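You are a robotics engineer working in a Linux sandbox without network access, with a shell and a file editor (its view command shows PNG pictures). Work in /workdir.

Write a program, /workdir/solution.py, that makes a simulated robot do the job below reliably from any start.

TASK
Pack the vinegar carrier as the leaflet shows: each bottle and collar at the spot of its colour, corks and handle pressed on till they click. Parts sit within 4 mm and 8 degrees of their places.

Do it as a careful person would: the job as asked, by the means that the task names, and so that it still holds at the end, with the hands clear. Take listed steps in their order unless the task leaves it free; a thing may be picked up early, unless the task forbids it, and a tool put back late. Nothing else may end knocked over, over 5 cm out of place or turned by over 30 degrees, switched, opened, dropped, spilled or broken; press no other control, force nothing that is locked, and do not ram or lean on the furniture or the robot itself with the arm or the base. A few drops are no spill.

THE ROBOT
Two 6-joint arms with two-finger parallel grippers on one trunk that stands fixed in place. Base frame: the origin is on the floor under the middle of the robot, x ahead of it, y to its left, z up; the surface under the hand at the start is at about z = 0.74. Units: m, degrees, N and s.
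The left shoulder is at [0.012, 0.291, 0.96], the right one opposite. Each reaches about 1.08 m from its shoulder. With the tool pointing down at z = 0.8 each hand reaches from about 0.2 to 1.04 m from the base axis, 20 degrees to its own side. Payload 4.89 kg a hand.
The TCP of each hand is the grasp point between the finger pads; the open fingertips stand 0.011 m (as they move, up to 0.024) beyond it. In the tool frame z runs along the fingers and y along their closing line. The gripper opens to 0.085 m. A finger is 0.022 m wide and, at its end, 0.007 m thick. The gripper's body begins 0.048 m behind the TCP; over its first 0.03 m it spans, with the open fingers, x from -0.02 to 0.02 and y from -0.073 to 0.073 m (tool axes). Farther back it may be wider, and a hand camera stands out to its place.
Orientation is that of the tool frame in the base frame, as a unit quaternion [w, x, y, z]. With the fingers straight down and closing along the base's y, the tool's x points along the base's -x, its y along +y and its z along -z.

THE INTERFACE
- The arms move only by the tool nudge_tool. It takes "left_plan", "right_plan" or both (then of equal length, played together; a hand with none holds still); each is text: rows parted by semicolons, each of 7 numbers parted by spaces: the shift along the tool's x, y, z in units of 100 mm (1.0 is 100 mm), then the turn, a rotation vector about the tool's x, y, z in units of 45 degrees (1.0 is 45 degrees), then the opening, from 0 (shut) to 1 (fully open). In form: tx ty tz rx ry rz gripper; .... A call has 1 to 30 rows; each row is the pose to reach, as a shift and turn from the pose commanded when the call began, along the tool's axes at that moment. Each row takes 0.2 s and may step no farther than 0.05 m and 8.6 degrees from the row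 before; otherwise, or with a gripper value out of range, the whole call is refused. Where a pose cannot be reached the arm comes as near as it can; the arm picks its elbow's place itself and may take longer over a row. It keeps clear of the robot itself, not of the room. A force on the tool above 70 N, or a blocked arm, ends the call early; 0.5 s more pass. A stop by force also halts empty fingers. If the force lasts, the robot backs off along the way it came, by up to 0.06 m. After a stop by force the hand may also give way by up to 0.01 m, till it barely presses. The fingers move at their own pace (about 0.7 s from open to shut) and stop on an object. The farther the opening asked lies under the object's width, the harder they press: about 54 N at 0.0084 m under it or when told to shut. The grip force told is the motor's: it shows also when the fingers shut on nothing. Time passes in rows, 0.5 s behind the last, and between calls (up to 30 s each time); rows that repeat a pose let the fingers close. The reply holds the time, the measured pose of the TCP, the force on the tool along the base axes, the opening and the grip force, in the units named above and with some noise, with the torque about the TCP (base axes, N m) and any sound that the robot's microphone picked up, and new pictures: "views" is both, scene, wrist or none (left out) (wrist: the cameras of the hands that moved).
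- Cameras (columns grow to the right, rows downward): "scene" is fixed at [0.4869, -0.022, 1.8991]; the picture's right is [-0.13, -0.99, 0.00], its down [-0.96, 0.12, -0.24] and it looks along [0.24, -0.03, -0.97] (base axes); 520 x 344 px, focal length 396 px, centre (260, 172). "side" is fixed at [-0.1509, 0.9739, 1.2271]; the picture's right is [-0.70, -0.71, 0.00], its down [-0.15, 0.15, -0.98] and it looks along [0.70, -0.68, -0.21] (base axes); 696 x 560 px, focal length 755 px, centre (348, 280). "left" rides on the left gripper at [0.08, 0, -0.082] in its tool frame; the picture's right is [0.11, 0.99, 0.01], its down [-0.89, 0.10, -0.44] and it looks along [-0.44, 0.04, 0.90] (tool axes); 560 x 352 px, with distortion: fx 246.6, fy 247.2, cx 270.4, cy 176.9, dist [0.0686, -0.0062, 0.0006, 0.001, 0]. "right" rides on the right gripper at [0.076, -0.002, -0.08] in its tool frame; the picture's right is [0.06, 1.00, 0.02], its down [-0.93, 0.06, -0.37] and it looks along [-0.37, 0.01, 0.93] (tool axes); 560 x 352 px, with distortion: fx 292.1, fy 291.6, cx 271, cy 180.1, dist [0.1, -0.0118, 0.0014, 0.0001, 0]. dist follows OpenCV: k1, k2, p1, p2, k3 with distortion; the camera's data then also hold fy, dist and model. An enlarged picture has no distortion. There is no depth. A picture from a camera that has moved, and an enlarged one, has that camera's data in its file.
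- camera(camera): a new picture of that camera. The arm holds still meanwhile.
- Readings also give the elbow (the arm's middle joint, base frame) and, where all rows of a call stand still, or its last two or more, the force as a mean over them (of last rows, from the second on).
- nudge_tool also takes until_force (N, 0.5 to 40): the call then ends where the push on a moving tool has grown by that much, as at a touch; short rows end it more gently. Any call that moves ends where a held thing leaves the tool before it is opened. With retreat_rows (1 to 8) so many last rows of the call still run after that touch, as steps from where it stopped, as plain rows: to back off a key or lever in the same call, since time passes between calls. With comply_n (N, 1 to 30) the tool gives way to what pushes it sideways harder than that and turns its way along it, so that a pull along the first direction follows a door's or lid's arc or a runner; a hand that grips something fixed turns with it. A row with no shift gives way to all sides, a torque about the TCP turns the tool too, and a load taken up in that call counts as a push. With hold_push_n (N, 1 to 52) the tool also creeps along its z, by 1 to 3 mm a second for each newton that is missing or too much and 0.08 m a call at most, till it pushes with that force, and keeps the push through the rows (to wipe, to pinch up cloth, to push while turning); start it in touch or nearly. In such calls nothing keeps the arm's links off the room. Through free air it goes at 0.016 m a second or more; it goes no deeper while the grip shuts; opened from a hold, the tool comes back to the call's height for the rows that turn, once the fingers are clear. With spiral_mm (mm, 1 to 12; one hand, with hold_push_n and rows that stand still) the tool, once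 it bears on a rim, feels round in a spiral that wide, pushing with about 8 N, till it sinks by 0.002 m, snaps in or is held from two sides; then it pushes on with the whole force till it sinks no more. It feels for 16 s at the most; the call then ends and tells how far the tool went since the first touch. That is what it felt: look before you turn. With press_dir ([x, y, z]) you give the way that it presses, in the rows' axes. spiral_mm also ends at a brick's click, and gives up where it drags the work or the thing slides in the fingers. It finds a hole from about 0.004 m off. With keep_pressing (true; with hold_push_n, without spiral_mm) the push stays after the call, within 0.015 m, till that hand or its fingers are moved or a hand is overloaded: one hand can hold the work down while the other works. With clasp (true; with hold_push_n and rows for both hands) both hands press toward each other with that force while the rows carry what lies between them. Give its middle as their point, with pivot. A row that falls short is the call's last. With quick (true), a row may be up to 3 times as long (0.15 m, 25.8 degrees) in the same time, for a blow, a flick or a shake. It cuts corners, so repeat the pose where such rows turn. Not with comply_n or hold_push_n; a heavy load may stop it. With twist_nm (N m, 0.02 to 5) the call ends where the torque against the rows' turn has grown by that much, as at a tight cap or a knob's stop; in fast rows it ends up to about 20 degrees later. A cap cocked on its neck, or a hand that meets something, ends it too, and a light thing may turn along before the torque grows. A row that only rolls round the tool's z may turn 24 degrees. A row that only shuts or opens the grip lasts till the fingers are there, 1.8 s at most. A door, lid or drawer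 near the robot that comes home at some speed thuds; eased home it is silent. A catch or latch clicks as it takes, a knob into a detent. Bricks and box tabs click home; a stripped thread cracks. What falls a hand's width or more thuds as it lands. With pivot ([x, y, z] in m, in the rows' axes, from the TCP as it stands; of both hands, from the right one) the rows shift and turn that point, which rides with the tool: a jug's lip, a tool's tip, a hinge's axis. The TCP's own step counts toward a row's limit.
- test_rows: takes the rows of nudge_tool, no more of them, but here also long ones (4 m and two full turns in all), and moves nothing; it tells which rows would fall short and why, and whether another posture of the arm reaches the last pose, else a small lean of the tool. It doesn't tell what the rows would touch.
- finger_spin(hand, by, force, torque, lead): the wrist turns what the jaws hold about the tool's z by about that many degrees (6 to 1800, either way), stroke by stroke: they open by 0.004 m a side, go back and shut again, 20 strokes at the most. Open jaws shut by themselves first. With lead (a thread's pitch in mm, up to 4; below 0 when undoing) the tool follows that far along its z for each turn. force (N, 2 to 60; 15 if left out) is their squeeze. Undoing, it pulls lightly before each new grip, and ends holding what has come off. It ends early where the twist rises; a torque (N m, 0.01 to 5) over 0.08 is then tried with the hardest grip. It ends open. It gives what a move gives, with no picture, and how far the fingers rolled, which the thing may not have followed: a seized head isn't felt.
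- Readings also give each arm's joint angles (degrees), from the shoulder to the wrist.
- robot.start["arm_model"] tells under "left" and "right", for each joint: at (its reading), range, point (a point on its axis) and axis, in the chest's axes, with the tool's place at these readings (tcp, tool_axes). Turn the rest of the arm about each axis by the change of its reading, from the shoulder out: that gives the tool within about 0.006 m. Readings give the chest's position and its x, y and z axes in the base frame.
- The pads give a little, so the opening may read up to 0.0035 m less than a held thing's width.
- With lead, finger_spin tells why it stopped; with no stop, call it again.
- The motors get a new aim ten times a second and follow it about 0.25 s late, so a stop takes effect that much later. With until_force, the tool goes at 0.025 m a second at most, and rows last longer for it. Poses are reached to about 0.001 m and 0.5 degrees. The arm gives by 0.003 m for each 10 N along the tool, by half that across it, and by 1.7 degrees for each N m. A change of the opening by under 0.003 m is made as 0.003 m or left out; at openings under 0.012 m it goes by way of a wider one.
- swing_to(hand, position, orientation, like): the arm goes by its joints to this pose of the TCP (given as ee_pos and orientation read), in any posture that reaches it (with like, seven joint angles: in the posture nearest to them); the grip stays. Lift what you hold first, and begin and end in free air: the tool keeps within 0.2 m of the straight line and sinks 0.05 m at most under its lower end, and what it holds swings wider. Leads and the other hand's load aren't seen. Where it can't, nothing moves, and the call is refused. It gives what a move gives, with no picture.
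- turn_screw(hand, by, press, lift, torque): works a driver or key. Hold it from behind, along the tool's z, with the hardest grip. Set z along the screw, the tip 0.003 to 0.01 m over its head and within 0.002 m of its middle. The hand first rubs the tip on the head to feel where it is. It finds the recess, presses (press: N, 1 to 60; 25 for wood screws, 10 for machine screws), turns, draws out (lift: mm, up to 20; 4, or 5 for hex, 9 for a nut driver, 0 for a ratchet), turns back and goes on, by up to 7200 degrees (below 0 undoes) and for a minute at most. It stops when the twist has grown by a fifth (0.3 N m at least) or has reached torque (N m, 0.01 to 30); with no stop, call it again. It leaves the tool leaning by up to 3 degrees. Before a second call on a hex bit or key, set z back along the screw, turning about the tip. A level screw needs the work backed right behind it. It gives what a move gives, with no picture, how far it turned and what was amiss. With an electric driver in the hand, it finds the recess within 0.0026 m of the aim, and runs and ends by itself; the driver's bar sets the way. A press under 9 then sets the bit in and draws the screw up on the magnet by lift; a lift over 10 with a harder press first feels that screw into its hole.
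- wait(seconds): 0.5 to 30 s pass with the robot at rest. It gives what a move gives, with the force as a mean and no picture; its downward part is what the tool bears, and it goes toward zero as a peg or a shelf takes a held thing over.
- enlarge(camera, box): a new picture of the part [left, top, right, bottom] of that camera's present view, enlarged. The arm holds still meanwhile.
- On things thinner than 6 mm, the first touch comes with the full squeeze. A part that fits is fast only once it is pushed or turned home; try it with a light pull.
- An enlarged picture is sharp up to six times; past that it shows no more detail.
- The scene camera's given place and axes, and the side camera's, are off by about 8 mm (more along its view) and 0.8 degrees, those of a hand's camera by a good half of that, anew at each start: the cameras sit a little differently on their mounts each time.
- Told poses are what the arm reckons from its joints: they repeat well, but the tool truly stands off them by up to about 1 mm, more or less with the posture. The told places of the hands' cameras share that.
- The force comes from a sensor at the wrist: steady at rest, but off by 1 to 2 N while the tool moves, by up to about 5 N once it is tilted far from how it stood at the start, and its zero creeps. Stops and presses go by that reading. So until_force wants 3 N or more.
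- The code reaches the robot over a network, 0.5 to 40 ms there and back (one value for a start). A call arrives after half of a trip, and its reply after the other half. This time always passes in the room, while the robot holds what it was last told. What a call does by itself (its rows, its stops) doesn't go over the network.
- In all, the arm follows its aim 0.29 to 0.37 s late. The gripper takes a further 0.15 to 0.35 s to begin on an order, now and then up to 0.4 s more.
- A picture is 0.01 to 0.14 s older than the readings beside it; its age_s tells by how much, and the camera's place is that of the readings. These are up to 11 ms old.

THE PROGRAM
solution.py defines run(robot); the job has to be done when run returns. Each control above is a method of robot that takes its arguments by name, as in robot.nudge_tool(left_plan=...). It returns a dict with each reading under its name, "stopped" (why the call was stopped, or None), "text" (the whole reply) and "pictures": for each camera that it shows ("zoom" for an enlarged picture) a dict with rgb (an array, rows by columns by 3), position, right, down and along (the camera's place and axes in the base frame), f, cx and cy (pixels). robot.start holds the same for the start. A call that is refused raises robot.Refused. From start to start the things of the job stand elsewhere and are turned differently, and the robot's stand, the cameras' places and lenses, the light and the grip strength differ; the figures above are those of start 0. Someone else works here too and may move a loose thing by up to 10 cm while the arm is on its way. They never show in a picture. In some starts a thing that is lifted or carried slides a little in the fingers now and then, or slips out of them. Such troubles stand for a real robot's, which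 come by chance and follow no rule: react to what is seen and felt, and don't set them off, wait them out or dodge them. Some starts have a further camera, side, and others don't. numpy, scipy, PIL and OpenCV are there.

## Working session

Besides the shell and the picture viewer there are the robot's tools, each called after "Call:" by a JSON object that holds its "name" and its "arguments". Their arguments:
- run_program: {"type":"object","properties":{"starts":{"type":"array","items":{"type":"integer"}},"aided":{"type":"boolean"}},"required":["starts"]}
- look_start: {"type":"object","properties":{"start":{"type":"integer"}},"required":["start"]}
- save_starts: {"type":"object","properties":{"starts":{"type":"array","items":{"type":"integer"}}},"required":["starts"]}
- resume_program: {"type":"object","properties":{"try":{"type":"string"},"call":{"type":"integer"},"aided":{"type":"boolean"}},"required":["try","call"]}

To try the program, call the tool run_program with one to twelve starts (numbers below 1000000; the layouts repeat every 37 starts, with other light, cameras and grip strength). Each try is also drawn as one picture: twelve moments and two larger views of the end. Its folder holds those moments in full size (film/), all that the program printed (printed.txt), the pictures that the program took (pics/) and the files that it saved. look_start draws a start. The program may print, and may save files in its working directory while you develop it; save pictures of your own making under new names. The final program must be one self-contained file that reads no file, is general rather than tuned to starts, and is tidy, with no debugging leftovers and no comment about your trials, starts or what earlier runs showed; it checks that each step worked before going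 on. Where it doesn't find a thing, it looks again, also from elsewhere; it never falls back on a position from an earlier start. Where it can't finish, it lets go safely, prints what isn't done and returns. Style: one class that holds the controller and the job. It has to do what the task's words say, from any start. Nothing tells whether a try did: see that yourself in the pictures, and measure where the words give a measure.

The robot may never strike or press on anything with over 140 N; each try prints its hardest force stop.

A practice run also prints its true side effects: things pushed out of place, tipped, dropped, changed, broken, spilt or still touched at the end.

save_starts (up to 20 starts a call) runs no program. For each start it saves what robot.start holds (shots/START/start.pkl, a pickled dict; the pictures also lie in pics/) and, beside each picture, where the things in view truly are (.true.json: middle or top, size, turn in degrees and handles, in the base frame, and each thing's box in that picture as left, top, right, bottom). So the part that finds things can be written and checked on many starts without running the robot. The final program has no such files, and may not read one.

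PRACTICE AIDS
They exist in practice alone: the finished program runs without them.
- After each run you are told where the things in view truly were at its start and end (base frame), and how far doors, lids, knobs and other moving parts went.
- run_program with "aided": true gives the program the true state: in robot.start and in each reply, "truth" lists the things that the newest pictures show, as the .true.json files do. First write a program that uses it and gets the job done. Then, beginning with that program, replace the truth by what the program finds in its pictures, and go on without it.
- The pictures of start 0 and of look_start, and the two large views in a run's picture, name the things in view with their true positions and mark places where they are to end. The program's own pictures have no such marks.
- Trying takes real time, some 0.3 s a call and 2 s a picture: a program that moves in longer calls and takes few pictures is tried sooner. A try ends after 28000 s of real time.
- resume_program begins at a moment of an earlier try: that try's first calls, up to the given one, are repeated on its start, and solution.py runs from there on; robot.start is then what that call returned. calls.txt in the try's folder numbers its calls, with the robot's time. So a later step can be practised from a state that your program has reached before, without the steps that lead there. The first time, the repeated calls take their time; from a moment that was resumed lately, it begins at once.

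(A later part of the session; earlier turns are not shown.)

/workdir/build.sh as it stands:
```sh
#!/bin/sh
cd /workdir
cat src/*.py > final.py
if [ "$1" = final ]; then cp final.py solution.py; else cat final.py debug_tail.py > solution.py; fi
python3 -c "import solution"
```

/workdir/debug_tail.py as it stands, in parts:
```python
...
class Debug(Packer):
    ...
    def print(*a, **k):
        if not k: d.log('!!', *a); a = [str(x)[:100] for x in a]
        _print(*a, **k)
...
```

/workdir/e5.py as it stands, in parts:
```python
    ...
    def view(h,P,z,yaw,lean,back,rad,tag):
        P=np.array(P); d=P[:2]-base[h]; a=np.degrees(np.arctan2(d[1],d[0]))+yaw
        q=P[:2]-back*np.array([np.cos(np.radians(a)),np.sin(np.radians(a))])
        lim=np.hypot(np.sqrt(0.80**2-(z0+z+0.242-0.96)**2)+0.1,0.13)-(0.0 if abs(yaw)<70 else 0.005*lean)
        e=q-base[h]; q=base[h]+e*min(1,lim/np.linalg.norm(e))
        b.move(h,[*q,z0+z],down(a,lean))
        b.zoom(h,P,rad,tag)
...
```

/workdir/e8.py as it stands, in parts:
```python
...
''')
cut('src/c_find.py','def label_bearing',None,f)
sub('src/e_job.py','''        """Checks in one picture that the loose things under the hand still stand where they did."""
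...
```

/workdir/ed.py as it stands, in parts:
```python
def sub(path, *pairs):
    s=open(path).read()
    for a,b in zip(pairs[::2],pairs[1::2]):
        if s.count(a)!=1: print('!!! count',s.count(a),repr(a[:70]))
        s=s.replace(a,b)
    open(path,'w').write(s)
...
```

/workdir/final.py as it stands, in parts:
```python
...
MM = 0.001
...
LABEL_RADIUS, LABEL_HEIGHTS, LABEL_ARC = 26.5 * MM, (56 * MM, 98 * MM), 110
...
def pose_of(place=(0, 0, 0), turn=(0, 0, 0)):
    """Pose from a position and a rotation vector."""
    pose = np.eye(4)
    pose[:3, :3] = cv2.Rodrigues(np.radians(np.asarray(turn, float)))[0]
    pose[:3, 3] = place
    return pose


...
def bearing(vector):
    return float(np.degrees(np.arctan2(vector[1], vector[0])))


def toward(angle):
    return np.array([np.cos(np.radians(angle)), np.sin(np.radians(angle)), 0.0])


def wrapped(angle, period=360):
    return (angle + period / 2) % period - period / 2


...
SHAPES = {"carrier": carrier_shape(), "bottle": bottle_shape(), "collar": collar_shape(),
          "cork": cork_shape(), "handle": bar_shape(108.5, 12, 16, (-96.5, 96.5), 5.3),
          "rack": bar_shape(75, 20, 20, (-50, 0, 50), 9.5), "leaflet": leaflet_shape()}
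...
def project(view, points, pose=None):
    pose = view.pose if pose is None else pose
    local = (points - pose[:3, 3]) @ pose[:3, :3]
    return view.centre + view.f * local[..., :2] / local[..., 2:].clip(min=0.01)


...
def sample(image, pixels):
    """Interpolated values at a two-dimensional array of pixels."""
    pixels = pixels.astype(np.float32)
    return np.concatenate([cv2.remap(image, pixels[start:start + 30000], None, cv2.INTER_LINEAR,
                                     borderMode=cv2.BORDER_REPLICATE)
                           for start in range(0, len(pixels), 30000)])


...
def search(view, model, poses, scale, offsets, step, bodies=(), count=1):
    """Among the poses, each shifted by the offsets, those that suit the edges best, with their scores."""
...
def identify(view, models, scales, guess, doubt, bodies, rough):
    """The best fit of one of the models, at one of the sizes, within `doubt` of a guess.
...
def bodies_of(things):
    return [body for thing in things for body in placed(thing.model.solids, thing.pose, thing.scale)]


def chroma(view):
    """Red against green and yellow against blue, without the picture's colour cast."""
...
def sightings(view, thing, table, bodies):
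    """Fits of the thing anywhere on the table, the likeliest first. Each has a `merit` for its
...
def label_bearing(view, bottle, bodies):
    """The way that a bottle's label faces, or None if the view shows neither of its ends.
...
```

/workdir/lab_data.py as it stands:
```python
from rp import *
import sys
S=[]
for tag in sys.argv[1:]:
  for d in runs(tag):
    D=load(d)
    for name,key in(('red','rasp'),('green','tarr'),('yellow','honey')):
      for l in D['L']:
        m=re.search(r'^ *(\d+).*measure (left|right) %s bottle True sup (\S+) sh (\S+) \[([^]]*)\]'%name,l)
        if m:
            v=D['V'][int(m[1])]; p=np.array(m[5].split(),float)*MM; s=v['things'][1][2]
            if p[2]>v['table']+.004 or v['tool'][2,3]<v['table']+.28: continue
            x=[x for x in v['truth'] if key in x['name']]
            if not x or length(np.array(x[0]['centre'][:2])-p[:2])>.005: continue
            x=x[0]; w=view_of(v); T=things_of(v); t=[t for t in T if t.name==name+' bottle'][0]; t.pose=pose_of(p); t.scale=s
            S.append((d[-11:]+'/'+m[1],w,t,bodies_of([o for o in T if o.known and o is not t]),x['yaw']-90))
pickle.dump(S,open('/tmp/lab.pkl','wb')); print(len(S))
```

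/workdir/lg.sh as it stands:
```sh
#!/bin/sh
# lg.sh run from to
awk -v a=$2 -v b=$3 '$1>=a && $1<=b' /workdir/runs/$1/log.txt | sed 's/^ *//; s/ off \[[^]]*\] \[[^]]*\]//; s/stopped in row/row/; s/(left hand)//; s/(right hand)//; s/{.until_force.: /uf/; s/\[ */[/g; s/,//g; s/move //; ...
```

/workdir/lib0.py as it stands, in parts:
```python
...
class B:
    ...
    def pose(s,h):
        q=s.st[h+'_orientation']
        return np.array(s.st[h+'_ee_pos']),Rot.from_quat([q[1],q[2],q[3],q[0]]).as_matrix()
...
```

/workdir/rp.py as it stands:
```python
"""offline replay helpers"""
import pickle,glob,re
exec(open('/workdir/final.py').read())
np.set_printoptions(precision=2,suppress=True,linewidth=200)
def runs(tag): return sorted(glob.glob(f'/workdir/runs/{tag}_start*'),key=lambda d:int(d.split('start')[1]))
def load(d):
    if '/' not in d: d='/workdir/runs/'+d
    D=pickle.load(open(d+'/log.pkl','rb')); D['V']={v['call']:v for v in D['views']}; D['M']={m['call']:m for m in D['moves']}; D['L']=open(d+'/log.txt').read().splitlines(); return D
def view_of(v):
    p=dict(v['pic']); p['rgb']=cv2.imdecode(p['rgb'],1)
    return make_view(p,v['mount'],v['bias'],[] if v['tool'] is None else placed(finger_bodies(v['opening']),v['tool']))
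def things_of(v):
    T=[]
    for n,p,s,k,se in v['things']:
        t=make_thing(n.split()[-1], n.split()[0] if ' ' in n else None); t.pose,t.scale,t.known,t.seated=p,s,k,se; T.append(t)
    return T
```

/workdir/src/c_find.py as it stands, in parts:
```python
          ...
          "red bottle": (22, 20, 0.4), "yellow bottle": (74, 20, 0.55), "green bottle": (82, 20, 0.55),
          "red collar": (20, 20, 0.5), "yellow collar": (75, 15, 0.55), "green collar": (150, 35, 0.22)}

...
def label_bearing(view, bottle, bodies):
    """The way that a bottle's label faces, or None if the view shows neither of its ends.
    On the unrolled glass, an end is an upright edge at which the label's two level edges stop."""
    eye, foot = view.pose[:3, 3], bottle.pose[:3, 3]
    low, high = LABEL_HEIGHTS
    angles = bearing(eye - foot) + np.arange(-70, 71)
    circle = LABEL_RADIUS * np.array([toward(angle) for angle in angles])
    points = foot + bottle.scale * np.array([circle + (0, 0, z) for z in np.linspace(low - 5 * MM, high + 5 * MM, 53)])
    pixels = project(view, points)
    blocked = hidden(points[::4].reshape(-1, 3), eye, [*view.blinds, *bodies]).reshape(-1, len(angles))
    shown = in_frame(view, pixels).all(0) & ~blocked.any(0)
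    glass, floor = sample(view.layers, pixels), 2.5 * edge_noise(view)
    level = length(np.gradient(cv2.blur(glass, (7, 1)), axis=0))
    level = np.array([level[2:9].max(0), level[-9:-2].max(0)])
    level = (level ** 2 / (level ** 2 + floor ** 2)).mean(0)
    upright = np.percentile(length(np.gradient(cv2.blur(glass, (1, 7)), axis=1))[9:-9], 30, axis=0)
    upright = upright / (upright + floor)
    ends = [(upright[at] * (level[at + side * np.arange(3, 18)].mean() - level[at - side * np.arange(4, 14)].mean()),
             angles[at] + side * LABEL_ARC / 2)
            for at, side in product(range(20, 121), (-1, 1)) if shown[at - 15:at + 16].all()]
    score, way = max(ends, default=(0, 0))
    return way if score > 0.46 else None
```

```bash
cd /workdir && cat > q1.py <<'E'
from rp import *
import json
for d in runs('018')+runs('017'):
    D=load(d); vs=D['views']; v=vs[-1]
    T={n:(p,s,k) for n,p,s,k,se in v['things']}
    tr=vs[0]['truth']
    r=[x for x in tr if 'rack' in x['name']][0]; c=[x for x in tr if 'carrier' in x['name']][0]; l=[x for x in tr if 'leaflet' in x['name']]
    print(d[-12:], 'rack',np.array(r['size'])/[.15,.04,.02], '%.3f'%T['rack'][1],T['rack'][2],'carrier',np.array(c['size'])/[.205,.067,.221],'%.3f'%T['carrier'][1],'leaf', l and l[0]['size'],'%.3f'%T['leaflet'][1],T['leaflet'][2])
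E
python3 q1.py; ./lg.sh 018_start19 0 24 | grep -v '^[0-9]* [lr] '; ./lg.sh 018_start17 0 45 | grep -v '^[0-9]* [lr] '
```

```text
4 M scene leaflet True sup 1.00/1.00 sh 1.00 [1027. -306.9 740. ] d [15.9 8.6] 
5 M scene carrier True sup 0.85/0.79 sh 1.00 [864.8 76.4 740. ] d [-4. -2.3] err [0.8 -5.6 1.7] tilt 0 yaw -0.6
6 M scene red bottle True sup 0.87/0.81 sh 1.00 [942.8 220.1 740. ] d [-2.5 -1.4] err [2.8 -3.9 1.7] tilt 0
7 M scene green bottle True sup 0.83/0.74 sh 1.00 [658.7 53.1 740. ] d [-3.5 -2.1] err [-1.3 -5.9 1.7] tilt 0
8 M scene yellow bottle True sup 0.92/0.91 sh 1.00 [939. 385.6 740. ] d [-1.2 -0.3] err [5. -0.4 1.7] tilt 0
9 M scene handle True sup 1.00/1.00 sh 1.00 [943.9 -167.7 740. ] d [-7.2 2. ] err [-5.1 -3.7 2.5] tilt 0 yaw -0.7
10 M scene rack True sup 0.98/0.97 sh 1.00 [778.2 -249.8 740. ] d [-6.8 -0.6] 
11 M scene green collar True sup 1.00/1.00 sh 1.00 [858.7 -363. 740. ] d [0.8 0.2] err [-0.3 -6. 2.5] tilt 0
12 M scene yellow collar True sup 0.94/0.90 sh 1.00 [851.6 -252.7 740. ] d [4.8 -2.6] err [0.6 -6.7 2.5] tilt 0
13 M scene cork True sup 0.56/0.41 sh 1.00 [747.1 -98.2 740. ] d [7.9 0.1] err [29.1 40.8 2.1] tilt 0
14 M scene cork True sup 0.72/0.52 sh 1.00 [717.2 -143.7 740. ] d [-0.8 -0.5] err [-0.8 -4.7 2.1] tilt 0
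15 M scene cork True sup 0.66/0.57 sh 1.00 [698.8 0.1 740. ] d [-0.3 1.1] err [0.8 -2.9 2.1] tilt 0
21 M left carrier True sup 0.74/0.70 sh 1.00 [866. 81.9 738.2] d [1.2 5.5] err [2. -0.1 -0.1] tilt 0 yaw -0.5
4 M scene leaflet True sup 1.00/1.00 sh 1.00 [1041.8 -287.4 740. ] d [4.5 -12. ] 
5 M scene carrier True sup 0.85/0.79 sh 1.00 [631.6 42.5 740. ] d [-4.1 -9.1] err [11.6 0.5 -0.8] tilt 0 yaw 1.0
6 M scene red bottle True sup 0.76/0.67 sh 1.00 [775.5 267.5 740. ] d [-1.1 -9.7] err [9.5 4.5 -0.2] tilt 0
7 M scene green bottle True sup 0.84/0.81 sh 1.00 [721.3 430.5 740. ] d [-6.1 -6.4] err [3.3 5.5 -0.2] tilt 0
8 M scene yellow bottle True sup 0.64/0.60 sh 1.00 [647. 233.7 740. ] d [-4.7 -9.6] err [9. 1.7 -0.2] tilt 0
9 M scene handle True sup 1.00/1.00 sh 1.00 [905.1 -40.9 740. ] d [-4.4 0. ] err [12.1 19.1 -0. ] tilt 0 yaw 1.1
10 M scene rack True sup 0.89/0.81 sh 1.00 [763.6 -190.4 740. ] d [5.7 4.4] 
11 M scene red collar True sup 0.88/0.82 sh 1.00 [694.4 -293.6 740. ] d [-2.7 2.2] err [24.4 19.4 -0. ] tilt 0
12 M scene green collar True sup 0.94/0.91 sh 1.00 [839.7 -129.6 740. ] d [-0.8 -10.6] err [20.7 19.4 -0. ] tilt 0
13 M scene yellow collar True sup 0.84/0.80 sh 1.00 [800. -186.2 740. ] d [-2.9 3.1] err [21. 18.8 -0. ] tilt 0
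14 M scene cork True sup 0.73/0.65 sh 1.00 [766.3 -355.2 740. ] d [-3. -3.9] err [22.3 18.8 -0. ] tilt 0
15 M scene cork True sup 0.50/0.46 sh 1.00 [798.3 42. 740. ] d [2. 0.] err [17.3 16. -0. ] tilt 0
16 M scene cork True sup 0.65/0.61 sh 1.00 [540.5 -122.8 740. ] d [-3.1 -1.1] err [19.5 14.2 -0. ] tilt 0
22 M left carrier True sup 0.91/0.87 sh 1.00 [618. 40.7 739.8] d [-13.6 -1.8] err [-2. -1.3 -1. ] tilt 0 yaw 0.1
32 calib left sup 0.89 scale 1.0033 [2. 3.9 -6.3] [0.3 0.4 -0. ] table 0.7398 [0. 0. 0.] [-10.5 -0.8 -0.2] -1 ('red' 'green' 'yellow') err [1.1 -0.3 -
39 M right carrier True sup 0.77/0.70 sh 1.00 [618.5 42.7 739.8] d [-2.6 1. ] err [-1.5 0.7 -0.3] tilt 0 yaw -0.4Traceback (most recent call last):
  File "/workdir/q1.py", line 7, in <module>
    r=[x for x in tr if 'rack' in x['name']][0]; c=[x for x in tr if 'carrier' in x['name']][0]; l=[x for x in tr if 'leaflet' in x['name']]
      ~~~~~~~~~~~~~~~~~~~~~~~~~~~~~~~~~~~~~~^^^
IndexError: list index out of range
```

```bash
cd /workdir && cat > q1.py <<'E'
from rp import *
for d in runs('018')+runs('017'):
    D=load(d)
    calls=[int(l.split()[0]) for l in D['L'] if re.search(r'measure (left|right) rack',l)]
    out=[]
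    T=things_of(D['views'][-1]); rack=[t for t in T if t.kind=='rack'][0]; car=T[1]
    vs=[D['V'][c] for c in calls[:2]]
    for v in vs:
        t=[t for t in things_of(v) if t.kind=='rack'][0]
        r=identify(view_of(v),[t.model],np.arange(0.92,1.09,0.02),t.pose,0.03,[],False)
        out.append('%.3f/%.2f'%(r.scale,r.support))
    print(d[-12:],'scene %.3f kit %.3f'%(rack.scale,car.scale),out,'leaflet %.3f'%T[0].scale)
E
python3 q1.py
```

```text
/018_start10 scene 0.938 kit 0.964 ['0.952/0.96', '0.957/0.94'] leaflet 0.997
/018_start11 scene 0.924 kit 0.946 ['0.942/0.97'] leaflet 0.990
/018_start12 scene 1.020 kit 1.055 ['1.047/0.94'] leaflet 0.973
/018_start13 scene 0.999 kit 1.032 ['1.025/0.89', '1.026/0.91'] leaflet 1.062
/018_start14 scene 0.950 kit 0.966 ['0.958/0.97'] leaflet 0.962
/018_start15 scene 0.918 kit 0.930 ['0.925/0.97'] leaflet 1.003
/018_start16 scene 0.953 kit 0.948 ['0.941/0.99'] leaflet 0.926
/018_start17 scene 0.967 kit 1.003 ['0.996/0.87'] leaflet 0.949
/018_start18 scene 0.986 kit 1.028 ['1.022/0.88'] leaflet 0.988
/018_start19 scene 0.953 kit 0.939 ['0.934/0.94', '0.920/0.00'] leaflet 1.061
/018_start37 scene 0.992 kit 1.036 ['1.029/1.00'] leaflet 0.991
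/018_start38 scene 0.991 kit 0.979 ['0.972/0.96', '0.969/0.92'] leaflet 1.005
s/017_start1 scene 0.968 kit 0.980 [] leaflet 1.012
s/017_start2 scene 0.964 kit 0.984 [] leaflet 1.083
s/017_start9 scene 0.937 kit 0.965 [] leaflet 1.000
/017_start10 scene 0.938 kit 0.965 [] leaflet 0.997
```

```bash
cd /workdir && cat > q2.py <<'E'
from rp import *
D=load('018_start19')
v=D['V'][3]; view=view_of(v)
T=things_of(D['V'][11])
bodies=bodies_of(t for t in T if t.known and t.name!='green collar')
for name in ('red collar','cork'):
    t=[t for t in T if t.name==name][0]
    for r in sightings(view,t,0.74,bodies): print(name,r.pose[:3,3]*1000,'merit %.2f sup %.2f share %.2f'%(r.merit,r.support,r.share))
print([(x['name'],x['centre']) for x in v['truth'] if 'red neck' in x['name'] or 'cork' in x['name']])
p=project(view,np.array([[0.747,-0.098,0.756]]))[0]; print(p)
x,y=p.astype(int)
s,h=cv2.cartToPolar(*cv2.split(chroma(view)),angleInDegrees=True)
print(h[y-6:y+7,x-6:x+7].round()); print(s[y-6:y+7,x-6:x+7])
E
python3 q2.py
```

```text
red collar [741.3  -98.52 740.  ] merit 0.24 sup 0.72 share 1.00
red collar [681.17  77.8  740.  ] merit 0.08 sup 0.93 share 0.24
red collar [971.48 246.15 740.  ] merit 0.00 sup 0.00 share 0.00
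red collar [963.95 422.54 740.  ] merit 0.00 sup 0.00 share 0.00
cork [ 844.36 -248.95  740.  ] merit 0.91 sup 0.91 share 1.00
cork [739.27 -98.31 740.  ] merit 0.86 sup 0.86 share 1.00
cork [ 718.07 -143.23  740.  ] merit 0.85 sup 0.85 share 1.00
cork [699.05  -0.95 740.  ] merit 0.81 sup 0.81 share 1.00
cork [ 648.   -277.52  740.  ] merit 0.81 sup 0.81 share 1.00
[('red neck collar', [0.747, -0.094, 0.745]), ('cork stopper', [0.649, -0.273, 0.751]), ('cork stopper', [0.698, 0.003, 0.751]), ('cork stopper', [0.718, -0.139, 0.751])]
[256.26 200.07]
[[313. 312. 345.  11.  17.  17.  15.  16.  18.  20.  22.   2. 342.]
 [316. 342.   3.  12.  16.  16.  15.  16.  18.  20.  21.  13. 354.]
 [329. 358.   8.  12.  15.  16.  17.  18.  19.  19.  19.  15.  11.]
 [  3.  11.  12.  14.  15.  16.  18.  20.  20.  20.  18.  16.  17.]
 [ 18.  18.  16.  15.  17.  18.  19.  19.  20.  21.  20.  18.  20.]
 [ 17.  18.  17.  16.  18.  26.  26.  17.  18.  20.  20.  19.  19.]
 [ 15.  17.  17.  16.  20.  31.  32.   7.  14.  17.  18.  17.  15.]
 [ 12.  16.  18.  17.  19.  19.  17.   9.  14.  15.  15.  15.  13.]
 [  7.  15.  17.  17.  16.  15.  15.  15.  16.  15.  15.  15.  13.]
 [359.  15.  18.  18.  16.  15.  16.  16.  17.  17.  16.  17.  17.]
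 [357.  20.  21.  19.  18.  17.  17.  17.  18.  19.  20.  22.  27.]
 [ 89.  27.  20.  19.  19.  19.  19.  19.  19.  21.  25.  29.  34.]
 [ 85.  41.  21.  18.  20.  20.  19.  20.  19.  19.  23.  28.  29.]]
[[0.02 0.02 0.03 0.08 0.14 0.19 0.22 0.22 0.19 0.13 0.07 0.03 0.02]
 [0.03 0.04 0.1  0.2  0.31 0.37 0.4  0.4  0.38 0.31 0.21 0.09 0.03]
 [0.03 0.08 0.19 0.33 0.45 0.51 0.54 0.55 0.53 0.47 0.35 0.18 0.06]
 [0.03 0.12 0.26 0.42 0.51 0.48 0.46 0.49 0.53 0.52 0.43 0.26 0.11]
 [0.06 0.16 0.3  0.39 0.34 0.25 0.23 0.27 0.35 0.42 0.42 0.3  0.15]
 [0.08 0.19 0.31 0.31 0.18 0.09 0.07 0.1  0.18 0.28 0.34 0.31 0.18]
 [0.09 0.2  0.31 0.28 0.15 0.05 0.02 0.04 0.11 0.22 0.3  0.3  0.19]
 [0.08 0.2  0.32 0.32 0.22 0.11 0.06 0.07 0.16 0.27 0.33 0.31 0.18]
 [0.06 0.18 0.33 0.38 0.36 0.29 0.23 0.23 0.32 0.38 0.39 0.3  0.15]
 [0.04 0.13 0.27 0.39 0.48 0.5  0.48 0.48 0.5  0.48 0.41 0.25 0.11]
 [0.02 0.07 0.19 0.33 0.47 0.53 0.55 0.56 0.54 0.48 0.34 0.17 0.07]
 [0.   0.04 0.1  0.22 0.36 0.48 0.53 0.55 0.5  0.36 0.2  0.09 0.03]
 [0.01 0.02 0.04 0.09 0.18 0.26 0.3  0.3  0.25 0.16 0.09 0.04 0.01]]
```

```bash
cd /workdir && for d in runs/018_start*; do echo $d $(grep -h ' label .*True' $d/log.txt | awk '{print $4, $7}') '|' $(grep -h '^off' $d/printed.txt | cut -d' ' -f2-4); done; echo; grep -h 'measure [lr][a-z]* handle' runs/018*/log.txt | awk '{print $6,$8}' | tr '\n' ' '
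cat > q3.py <<'E'
from rp import *
for d in runs('018')+runs('017'):
    D=load(d); out=[]
    for l in D['L']:
        m=re.search(r'measure scene (\w+ collar|cork) True.*?\[(.*?)\]',l)
        if m:
            v=D['V'][int(l.split()[0])]; p=pose_of(np.array(m[2].split(),float)/1000); view=view_of(v)
            a,b=(identify(view,[SHAPES[k]],[1.0],p,0.015,[],True).support for k in ('collar','cork'))
            out.append('%s %d/%d'%(m[1][:2],a*100,b*100))
    print(d[-12:],*out)
E
python3 q3.py
```

```text
runs/018_start10 yellow -1 red 5 green 0 | 1.0/-5 1.0/-3 1.0/0
runs/018_start11 yellow -1 green -1 red -2 | 2.3/0 0.4/0 0.9/5
runs/018_start12 red -1 green -1 yellow 0 | 2.1/1 2.3/1 2.9/1
runs/018_start13 red -1 yellow 0 green -1 | 1.3/1 1.0/1 0.8/-3
runs/018_start14 yellow 1 red -1 green 2 | 0.7/1 1.0/-2 1.7/1
runs/018_start15 yellow 2 green 1 red -1 | 1.2/0 1.5/0 1.8/-2
runs/018_start16 red -2 yellow -1 green -1 | 0.6/2 1.5/2 0.6/1
runs/018_start17 yellow 0 red 2 green 0 | 0.6/-2 0.5/1 0.9/1
runs/018_start18 yellow -8 green 0 red 2 | 0.3/-1 1.4/1 1.2/8
runs/018_start19 green -2 red -2 yellow 2 | 1.0/2 1.1/6 1.6/-3
runs/018_start37 green 3 yellow 1 red -1 | 0.5/2 0.1/-3 1.2/-1
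runs/018_start38 green -2 yellow 0 red -2 | 2.0/1 1.7/2 1.6/0

True 0.98/0.94 True 0.98/0.93 True 0.65/0.57 True 0.45/0.36 True 0.93/0.75 True 0.92/0.74 True 1.00/1.00 True 0.79/0.75 True 0.96/0.90 True 0.98/0.95 True 1.00/1.00 True 0.91/0.79 True 1.00/1.00 True 0.99/0.98 True 1.00/1.00 True 0.90/0.82 True 1.00/1.00 True 1.00/1.00 True 0.96/0.84 True 0.78/0.51 True 0.98/0.92 True 1.00/1.00 True 0.93/0.75 True 0.83/0.66 True 0.85/0.66 True 0.98/0.94 True 0.99/0.98 True 0.90/0.69 True 0.96/0.93 True 0.93/0.79 True 1.00/1.00 True 1.00/1.00 True 1.00/1.00 True 0.91/0.85 True 1.00/1.00 True 0.92/0.75 True 0.99/0.97 True 1.00/1.00 True 0.75/0.69 True 0.96/0.86 True 0.99/0.98 True 0.91/0.82 True 0.88/0.73 /018_start10 re 95/61 gr 100/56 ye 87/45 co 48/45 co 27/46 co 44/47
/018_start11 re 50/63 gr 62/67 ye 50/58 co 52/57 co 45/48 co 43/45
/018_start12 re 96/44 gr 99/52 ye 96/49 co 43/86 co 40/82 co 39/86
/018_start13 re 84/45 gr 98/60 ye 93/58 co 37/72 co 59/67
/018_start14 re 96/53 gr 97/39 ye 96/47 co 38/55 co 39/67 co 41/55
/018_start15 re 49/70 gr 48/76 ye 45/63 co 41/33 co 39/39 co 37/29
/018_start16 re 57/59 gr 62/51 ye 52/58 co 32/47 co 52/51 co 51/51
/018_start17 re 88/62 gr 93/61 ye 83/66 co 42/72 co 29/45 co 38/67
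/018_start18 re 97/52 gr 99/58 ye 96/55 co 46/98 co 45/76 co 37/80
/018_start19 gr 55/62 ye 65/53 co 41/59 co 33/41 co 34/42
/018_start37 re 53/60 ye 94/57 co 43/79 co 32/69 co 52/66
/018_start38 re 96/60 gr 97/39 ye 93/55 co 41/72 co 40/78 co 44/51 ye 93/57
s/017_start1 re 96/63 gr 100/54 ye 96/62 co 43/89 co 38/83 co 47/86
s/017_start2 re 97/59 gr 57/53 ye 98/57 co 48/71 co 40/53 co 40/73
s/017_start9 re 96/63 gr 98/50 ye 98/55 co 50/62 co 48/57 co 44/47
/017_start10 re 95/63 gr 100/56 ye 87/45 co 48/46 co 26/46 co 41/47
```

```bash
cd /workdir && cat > q3.py <<'E'
from rp import *
for d in runs('018'):
    D=load(d); out=[]; seen=set()
    for l in D['L']:
        m=re.search(r'measure [lr]\w+ (\w+ collar|cork) True.*?\[(.*?)\]',l)
        if m:
            v=D['V'][int(l.split()[0])]; p=pose_of(np.array(m[2].split(),float)/1000)
            key=tuple((p[:2,3]*30).round())
            if p[2,3]>0.77 or key in seen: continue
            seen.add(key); view=view_of(v); s=v['things'][1][2]
            a,b=(identify(view,[SHAPES[k]],[s],p,0.025,[],False) for k in ('collar','cork'))
            out.append('%s %d,%d/%d,%d'%(m[1][:2],a.support*100,a.weakest*100,b.support*100,b.weakest*100))
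    print(d[-7:],*out)
E
python3 q3.py
```

```text
start10 re 90,83/47,38 ye 98,96/43,38 co 46,30/73,66 gr 97,96/53,44 co 49,41/73,66 co 43,33/77,69 co 48,46/80,74
start11 re 100,99/43,36 ye 98,98/46,42 co 48,33/85,77 co 52,42/97,95 gr 100,99/59,55 co 51,33/74,66
start12 co 49,43/83,73 re 97,96/50,44 gr 97,96/43,41 ye 98,98/44,39 co 56,50/81,70 gr 98,98/53,44 co 51,44/84,81
start13 co 43,35/90,85 co 43,33/83,73 re 98,98/56,51 gr 98,98/55,49 co 42,38/96,96 ye 98,98/55,53 ye 97,96/46,39
start14 re 57,48/35,25 co 41,38/94,91 gr 98,97/45,39 ye 98,98/52,46 co 47,40/82,78 co 48,32/79,72 co 47,37/83,74
start15 co 28,21/40,33 co 45,35/93,89 co 47,32/89,88 re 97,96/57,42 gr 97,96/46,40 ye 98,98/57,53
start16 re 96,94/55,50 gr 96,94/46,40 co 44,24/59,55 ye 96,94/61,56 co 51,40/87,81 co 50,49/88,85
start17 co 39,33/77,74 re 97,96/53,48 co 50,38/72,63 co 42,34/90,86 gr 98,98/53,49 ye 88,84/52,45
start18 co 43,34/86,82 co 42,31/84,82 re 98,98/51,43 gr 100,99/43,32 co 48,31/81,77 ye 100,99/50,39
start19 re 28,17/28,25 co 46,30/92,89 co 50,47/94,89 co 54,45/90,86 co 54,41/95,93 re 25,20/25,18 re 23,13/23,17 re 98,97/57,43
start37 gr 96,94/42,40 co 49,45/89,83 co 42,38/78,75 re 84,82/50,49 ye 96,93/52,39 co 50,42/82,79
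start38 re 98,97/44,42 co 46,39/81,76 co 53,41/81,78 co 42,29/57,51 ye 96,94/54,46 gr 98,98/59,57 ye 98,98/53,48 co 54,53/88,81
```

```bash
cd /workdir && cat > q4.py <<'E'
from rp import *
ims=[]
for d,name in (('018_start18','yellow bottle'),('018_start10','red bottle'),('018_start37','green bottle')):
    D=load(d)
    c=[int(l.split()[0]) for l in D['L'] if 'label '+name+' True' in l][0]
    v=D['V'][c]; view=view_of(v); bottle=[t for t in things_of(v) if t.name==name][0]
    eye, foot = view.pose[:3, 3], bottle.pose[:3, 3]
    low, high = LABEL_HEIGHTS
    angles = bearing(eye - foot) + np.arange(-70, 71)
    circle = LABEL_RADIUS * np.array([toward(angle) for angle in angles])
    points = foot + bottle.scale * np.array([circle + (0, 0, z) for z in np.linspace(low - 5 * MM, high + 5 * MM, 53)])
    un=sample(view.rgb,project(view,points))[::-1]
    un=cv2.resize(un,(560,352)); w=label_bearing(view,bottle,[])
    for s in (-55,55):
        x=int((wrapped(w+s-angles[70])+70.5)*560/141); cv2.line(un,(x,0),(x,25),(0,255,255),1)
    ims.append(np.hstack([view.rgb,un]))
cv2.imwrite('v/a.png',np.vstack(ims)[...,::-1])
E
python3 q4.py
```

```text
Traceback (most recent call last):
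  File "/workdir/q4.py", line 16, in <module>
    ims.append(np.hstack([view.rgb,un]))
               ~~~~~~~~~^^^^^^^^^^^^^^^
ValueError: all the input array dimensions except for the concatenation axis must match exactly, but along dimension 0, the array at index 0 has size 350 and the array at index 1 has size 352
```

```bash
cd /workdir && sed -i 's/np.hstack(\[view.rgb,un\])/np.hstack([cv2.resize(view.rgb,(560,352)),un])/' q4.py && python3 q4.py
```

```text
(no output)
```

View /workdir/v/a.png

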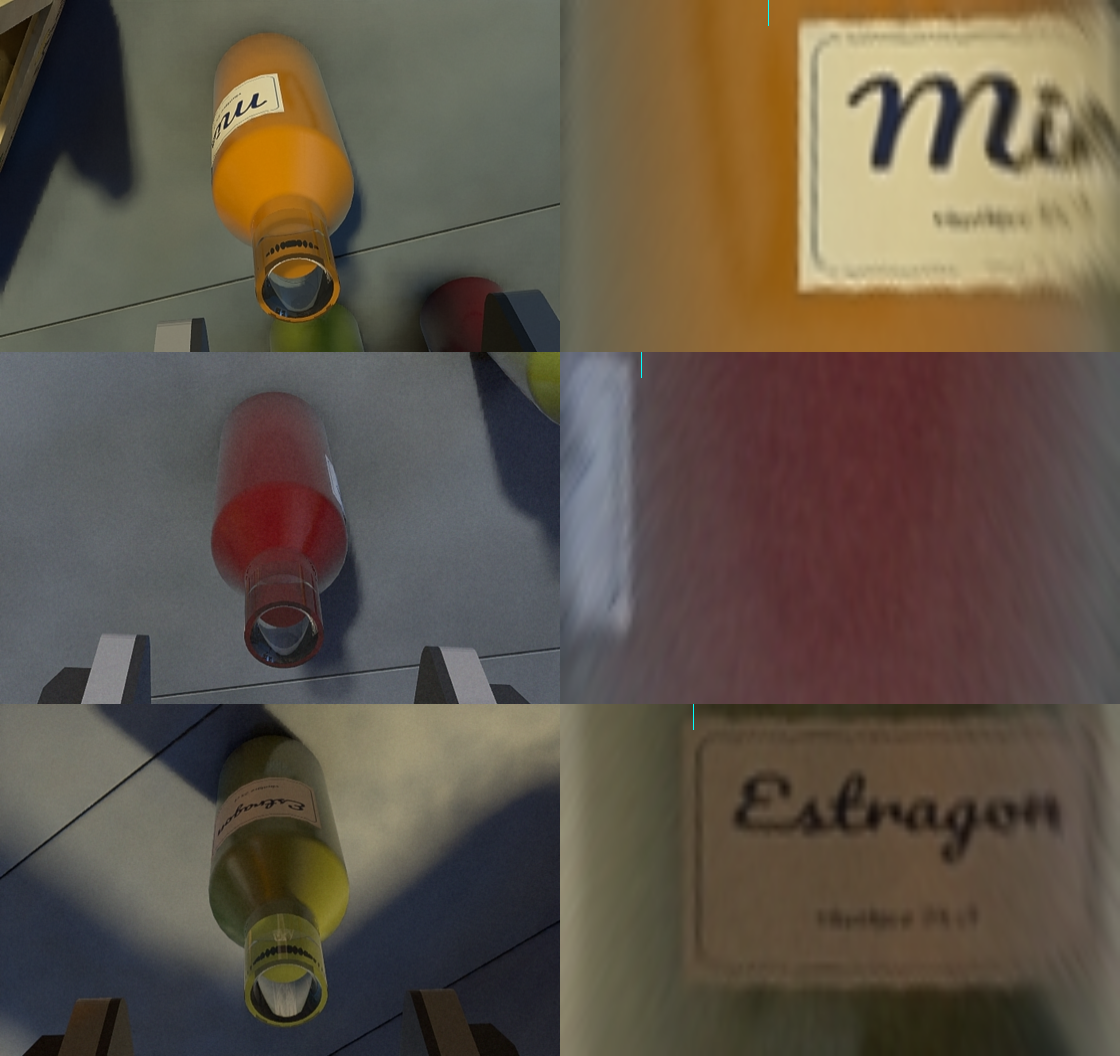

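```bash
cd /workdir && cat ed.py lab.py | head -60; cat > p1.py <<'E'
from ed import *
sub('src/c_find.py',
"""    upright = upright / (upright + floor)
    ends = [(upright[at] * (level[at + side * np.arange(3, 18)].mean() - level[at - side * np.arange(4, 14)].mean()),
             angles[at] + side * LABEL_ARC / 2)
            for at, side in product(range(20, 121), (-1, 1)) if shown[at - 15:at + 16].all()]
    score, way = max(ends, default=(0, 0))
    return way if score > 0.46 else None
""",
"""    ends = [(level[at + side * np.arange(3, 18)].mean() - level[at - side * np.arange(4, 14)].mean(), at, side)
            for at, side in product(range(20, 121), (-1, 1)) if shown[at - 15:at + 16].all()]
    score, at, side = max([(stop * upright[at] / (upright[at] + floor), at, side) for stop, at, side in ends],
                          default=(0, 0, 0))
    if score < 0.46:
        return None
    near = np.arange(-10, 11)
    return angles[at] + near[(upright[at + near] / (1 + np.abs(near) / 3)).argmax()] + side * LABEL_ARC / 2
""",
'"red collar": (20, 20, 0.5)', '"red collar": (18, 18, 0.4)')
E
python3 p1.py; ./build.sh; python3 lab.py 2>&1 | tail -5 | cut -c1-600
```

```text
def sub(path, *pairs):
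    s=open(path).read()
    for a,b in zip(pairs[::2],pairs[1::2]):
        if s.count(a)!=1: print('!!! count',s.count(a),repr(a[:70]))
        s=s.replace(a,b)
    open(path,'w').write(s)
def cut(path, start, end, new):
    s=open(path).read(); a=s.index(start); b=s.index(end,a+1) if end else len(s)
    open(path,'w').write(s[:a]+new+s[b:])
from rp import *
def label_bearing(view, bottle, bodies):
    """The way that a bottle's label faces, or None if the view shows neither of its ends.
    On the unrolled glass, an end is an upright edge at which the label's two level edges stop."""
    eye, foot = view.pose[:3, 3], bottle.pose[:3, 3]
    low, high = LABEL_HEIGHTS
    angles = bearing(eye - foot) + np.arange(-70, 71)
    circle = LABEL_RADIUS * np.array([toward(angle) for angle in angles])
    points = foot + bottle.scale * np.array([circle + (0, 0, z) for z in np.linspace(low - 5 * MM, high + 5 * MM, 53)])
    pixels = project(view, points)
    blocked = hidden(points[::4].reshape(-1, 3), eye, [*view.blinds, *bodies]).reshape(-1, len(angles))
    shown = in_frame(view, pixels).all(0) & ~blocked.any(0)
    glass, floor = sample(view.layers, pixels), K * edge_noise(view)
    level = length(np.gradient(cv2.blur(glass, (7, 1)), axis=0))
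    level = np.array([level[2:9].max(0), level[-9:-2].max(0)])
    level = (level ** 2 / (level ** 2 + floor ** 2)).mean(0)
    upright = np.percentile(length(np.gradient(cv2.blur(glass, (1, 7)), axis=1))[9:-9], 30, axis=0)
    upright = upright / (upright + floor)
    ends = [(upright[at] * (level[at + side * np.arange(3, 18)].mean() - level[at - side * np.arange(4, 14)].mean()),
             angles[at] + side * LABEL_ARC / 2)
            for at, side in product(range(20, 121), (-1, 1)) if shown[at - 15:at + 16].all()]
    return max(ends, default=(0, 0))
S=pickle.load(open('/tmp/lab.pkl','rb'))
for K in (1,1.5,2.5):
    out=[]
    for n,w,t,b,y in S:
        sc,a=label_bearing(w,t,b); rel=wrapped(y-bearing(w.pose[:3,3]-t.pose[:3,3]))
        out.append((sc,round(wrapped(a-y)*np.sign(rel)),abs(round(rel)),n))
    out.sort(reverse=True)
    print(K,' '.join('%.0f:%d(%d)'%(100*s,e,r) for s,e,r,n in out if s>.08))
1 83:-2(29) 82:-2(27) 81:-3(15) 81:-3(13) 73:-1(62) 71:0(35) 71:-2(28) 70:-1(77) 69:0(42) 69:0(11) 69:-3(102) 68:-1(42) 68:-1(70) 68:-1(63) 67:-2(93) 67:-1(76) 64:0(67) 64:-1(71) 63:0(69) 62:-3(23) 62:-1(69) 60:-2(31) 59:-1(54) 58:-1(39) 56:0(27) 56:-1(67) 54:-1(67) 54:-5(110) 54:-1(78) 52:1(4) 51:2(29) 50:-3(108) 50:-1(97) 49:-1(52) 48:-1(97) 47:-6(111) 47:-1(56) 43:-2(106) 42:-4(91) 40:-4(9) 39:-4(109) 39:-6(1) 39:-4(109) 38:-1(46) 38:-5(110) 37:3(101) 35:56(43) 35:1(18) 33:-1(67) 32:4(1) 31:-4(91) 31:-85(121) 31:-2(29) 31:-45(150) 30:-6(111) 27:-6(111) 27:-1(93) 24:-1(91) 24:-9(114) 24:-94(
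1.5 87:-2(29) 86:-2(15) 85:-2(13) 83:-2(27) 82:-1(28) 80:0(42) 80:-1(70) 79:-1(76) 79:0(11) 79:-1(77) 79:-1(42) 76:-2(93) 76:-1(63) 76:0(71) 75:0(67) 75:-2(31) 75:0(69) 73:0(69) 73:-1(39) 72:0(27) 71:-2(23) 71:-1(54) 70:-1(67) 70:-1(62) 69:0(67) 68:-1(78) 66:-1(97) 64:0(35) 63:1(4) 63:-1(97) 61:-3(102) 57:-1(52) 55:-5(110) 55:-1(56) 53:-3(108) 52:-1(46) 48:-6(111) 47:-1(29) 45:-1(67) 43:2(29) 42:-4(9) 41:-2(91) 40:-3(91) 39:-1(93) 39:1(18) 38:-6(1) 37:4(1) 35:-1(91) 34:-2(106) 32:-4(109) 29:-4(109) 29:58(43) 27:3(101) 27:-5(110) 26:-6(111) 25:-85(121) 24:-45(150) 24:152(114) 23:-6(111) 22:-156
2.5 89:-1(29) 88:0(76) 88:-1(28) 87:0(70) 86:-2(15) 86:0(42) 85:-2(13) 85:-1(31) 84:0(11) 83:0(42) 82:0(27) 81:-1(39) 81:0(67) 81:-1(77) 81:-1(67) 80:0(69) 80:0(71) 79:0(69) 79:-1(27) 78:-2(97) 78:-1(78) 77:0(67) 77:-1(54) 76:-2(23) 76:-1(93) 74:-1(63) 74:1(4) 72:-2(97) 66:-1(46) 63:-1(29) 62:-1(52) 62:0(56) 57:-1(67) 55:-1(62) 52:-1(93) 51:-1(91) 47:-1(91) 45:0(35) 45:-5(110) 43:-3(102) 42:-3(108) 41:-2(9) 41:4(1) 38:-6(111) 34:1(18) 32:-3(91) 29:-6(1) 27:2(29) 20:-2(106) 19:152(114) 18:-4(109) 17:58(43) 16:-4(109) 16:-156(171) 15:-6(111) 14:115(141) 14:-85(121) 14:3(101) 14:-45(150) 14:-6(11
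```

```bash
cd /workdir && cat > lab.py <<'E'
from rp import *
S=pickle.load(open('/tmp/lab.pkl','rb'))
out=[]
for n,w,t,b,y in S:
    a=label_bearing(w,t,b); rel=wrapped(y-bearing(w.pose[:3,3]-t.pose[:3,3]))
    if a is not None: out.append((abs(round(rel)),round(wrapped(a-y)*np.sign(rel))))
out.sort()
print(len(S),len(out),' '.join('%d(%d)'%(e,r) for r,e in out))
E
python3 lab.py; python3 lab_data.py 018 | tail -1; python3 lab.py
```

```text
89 37 1(4) 0(11) -2(13) -2(15) -2(23) -1(27) 0(27) -1(28) -1(29) -1(29) -1(31) -1(39) 0(42) 0(42) -1(46) -1(52) -1(54) 0(56) -1(62) -1(63) -1(67) 0(67) 0(67) 0(67) 0(69) 0(69) 0(70) 0(71) 0(76) -1(77) -1(78) -1(91) -1(91) -1(93) -1(93) -2(97) -2(97)
93
93 53 -1(9) -2(13) 0(14) -1(15) -2(16) 0(19) -2(20) -1(23) -1(24) -1(24) -1(25) 0(26) -1(29) -1(34) -2(36) -2(36) 0(38) 1(39) -1(41) -1(41) -1(41) -2(42) 0(44) -1(45) -1(46) -1(46) 0(46) 0(48) -1(50) 1(52) 0(53) 1(55) 0(57) 0(58) 0(59) 0(60) -1(62) -1(66) -1(66) -1(67) -1(67) -1(78) -1(78) -1(79) -1(81) -2(90) -1(92) -1(92) -2(94) -3(99) -1(100) -1(104) -1(105)
```

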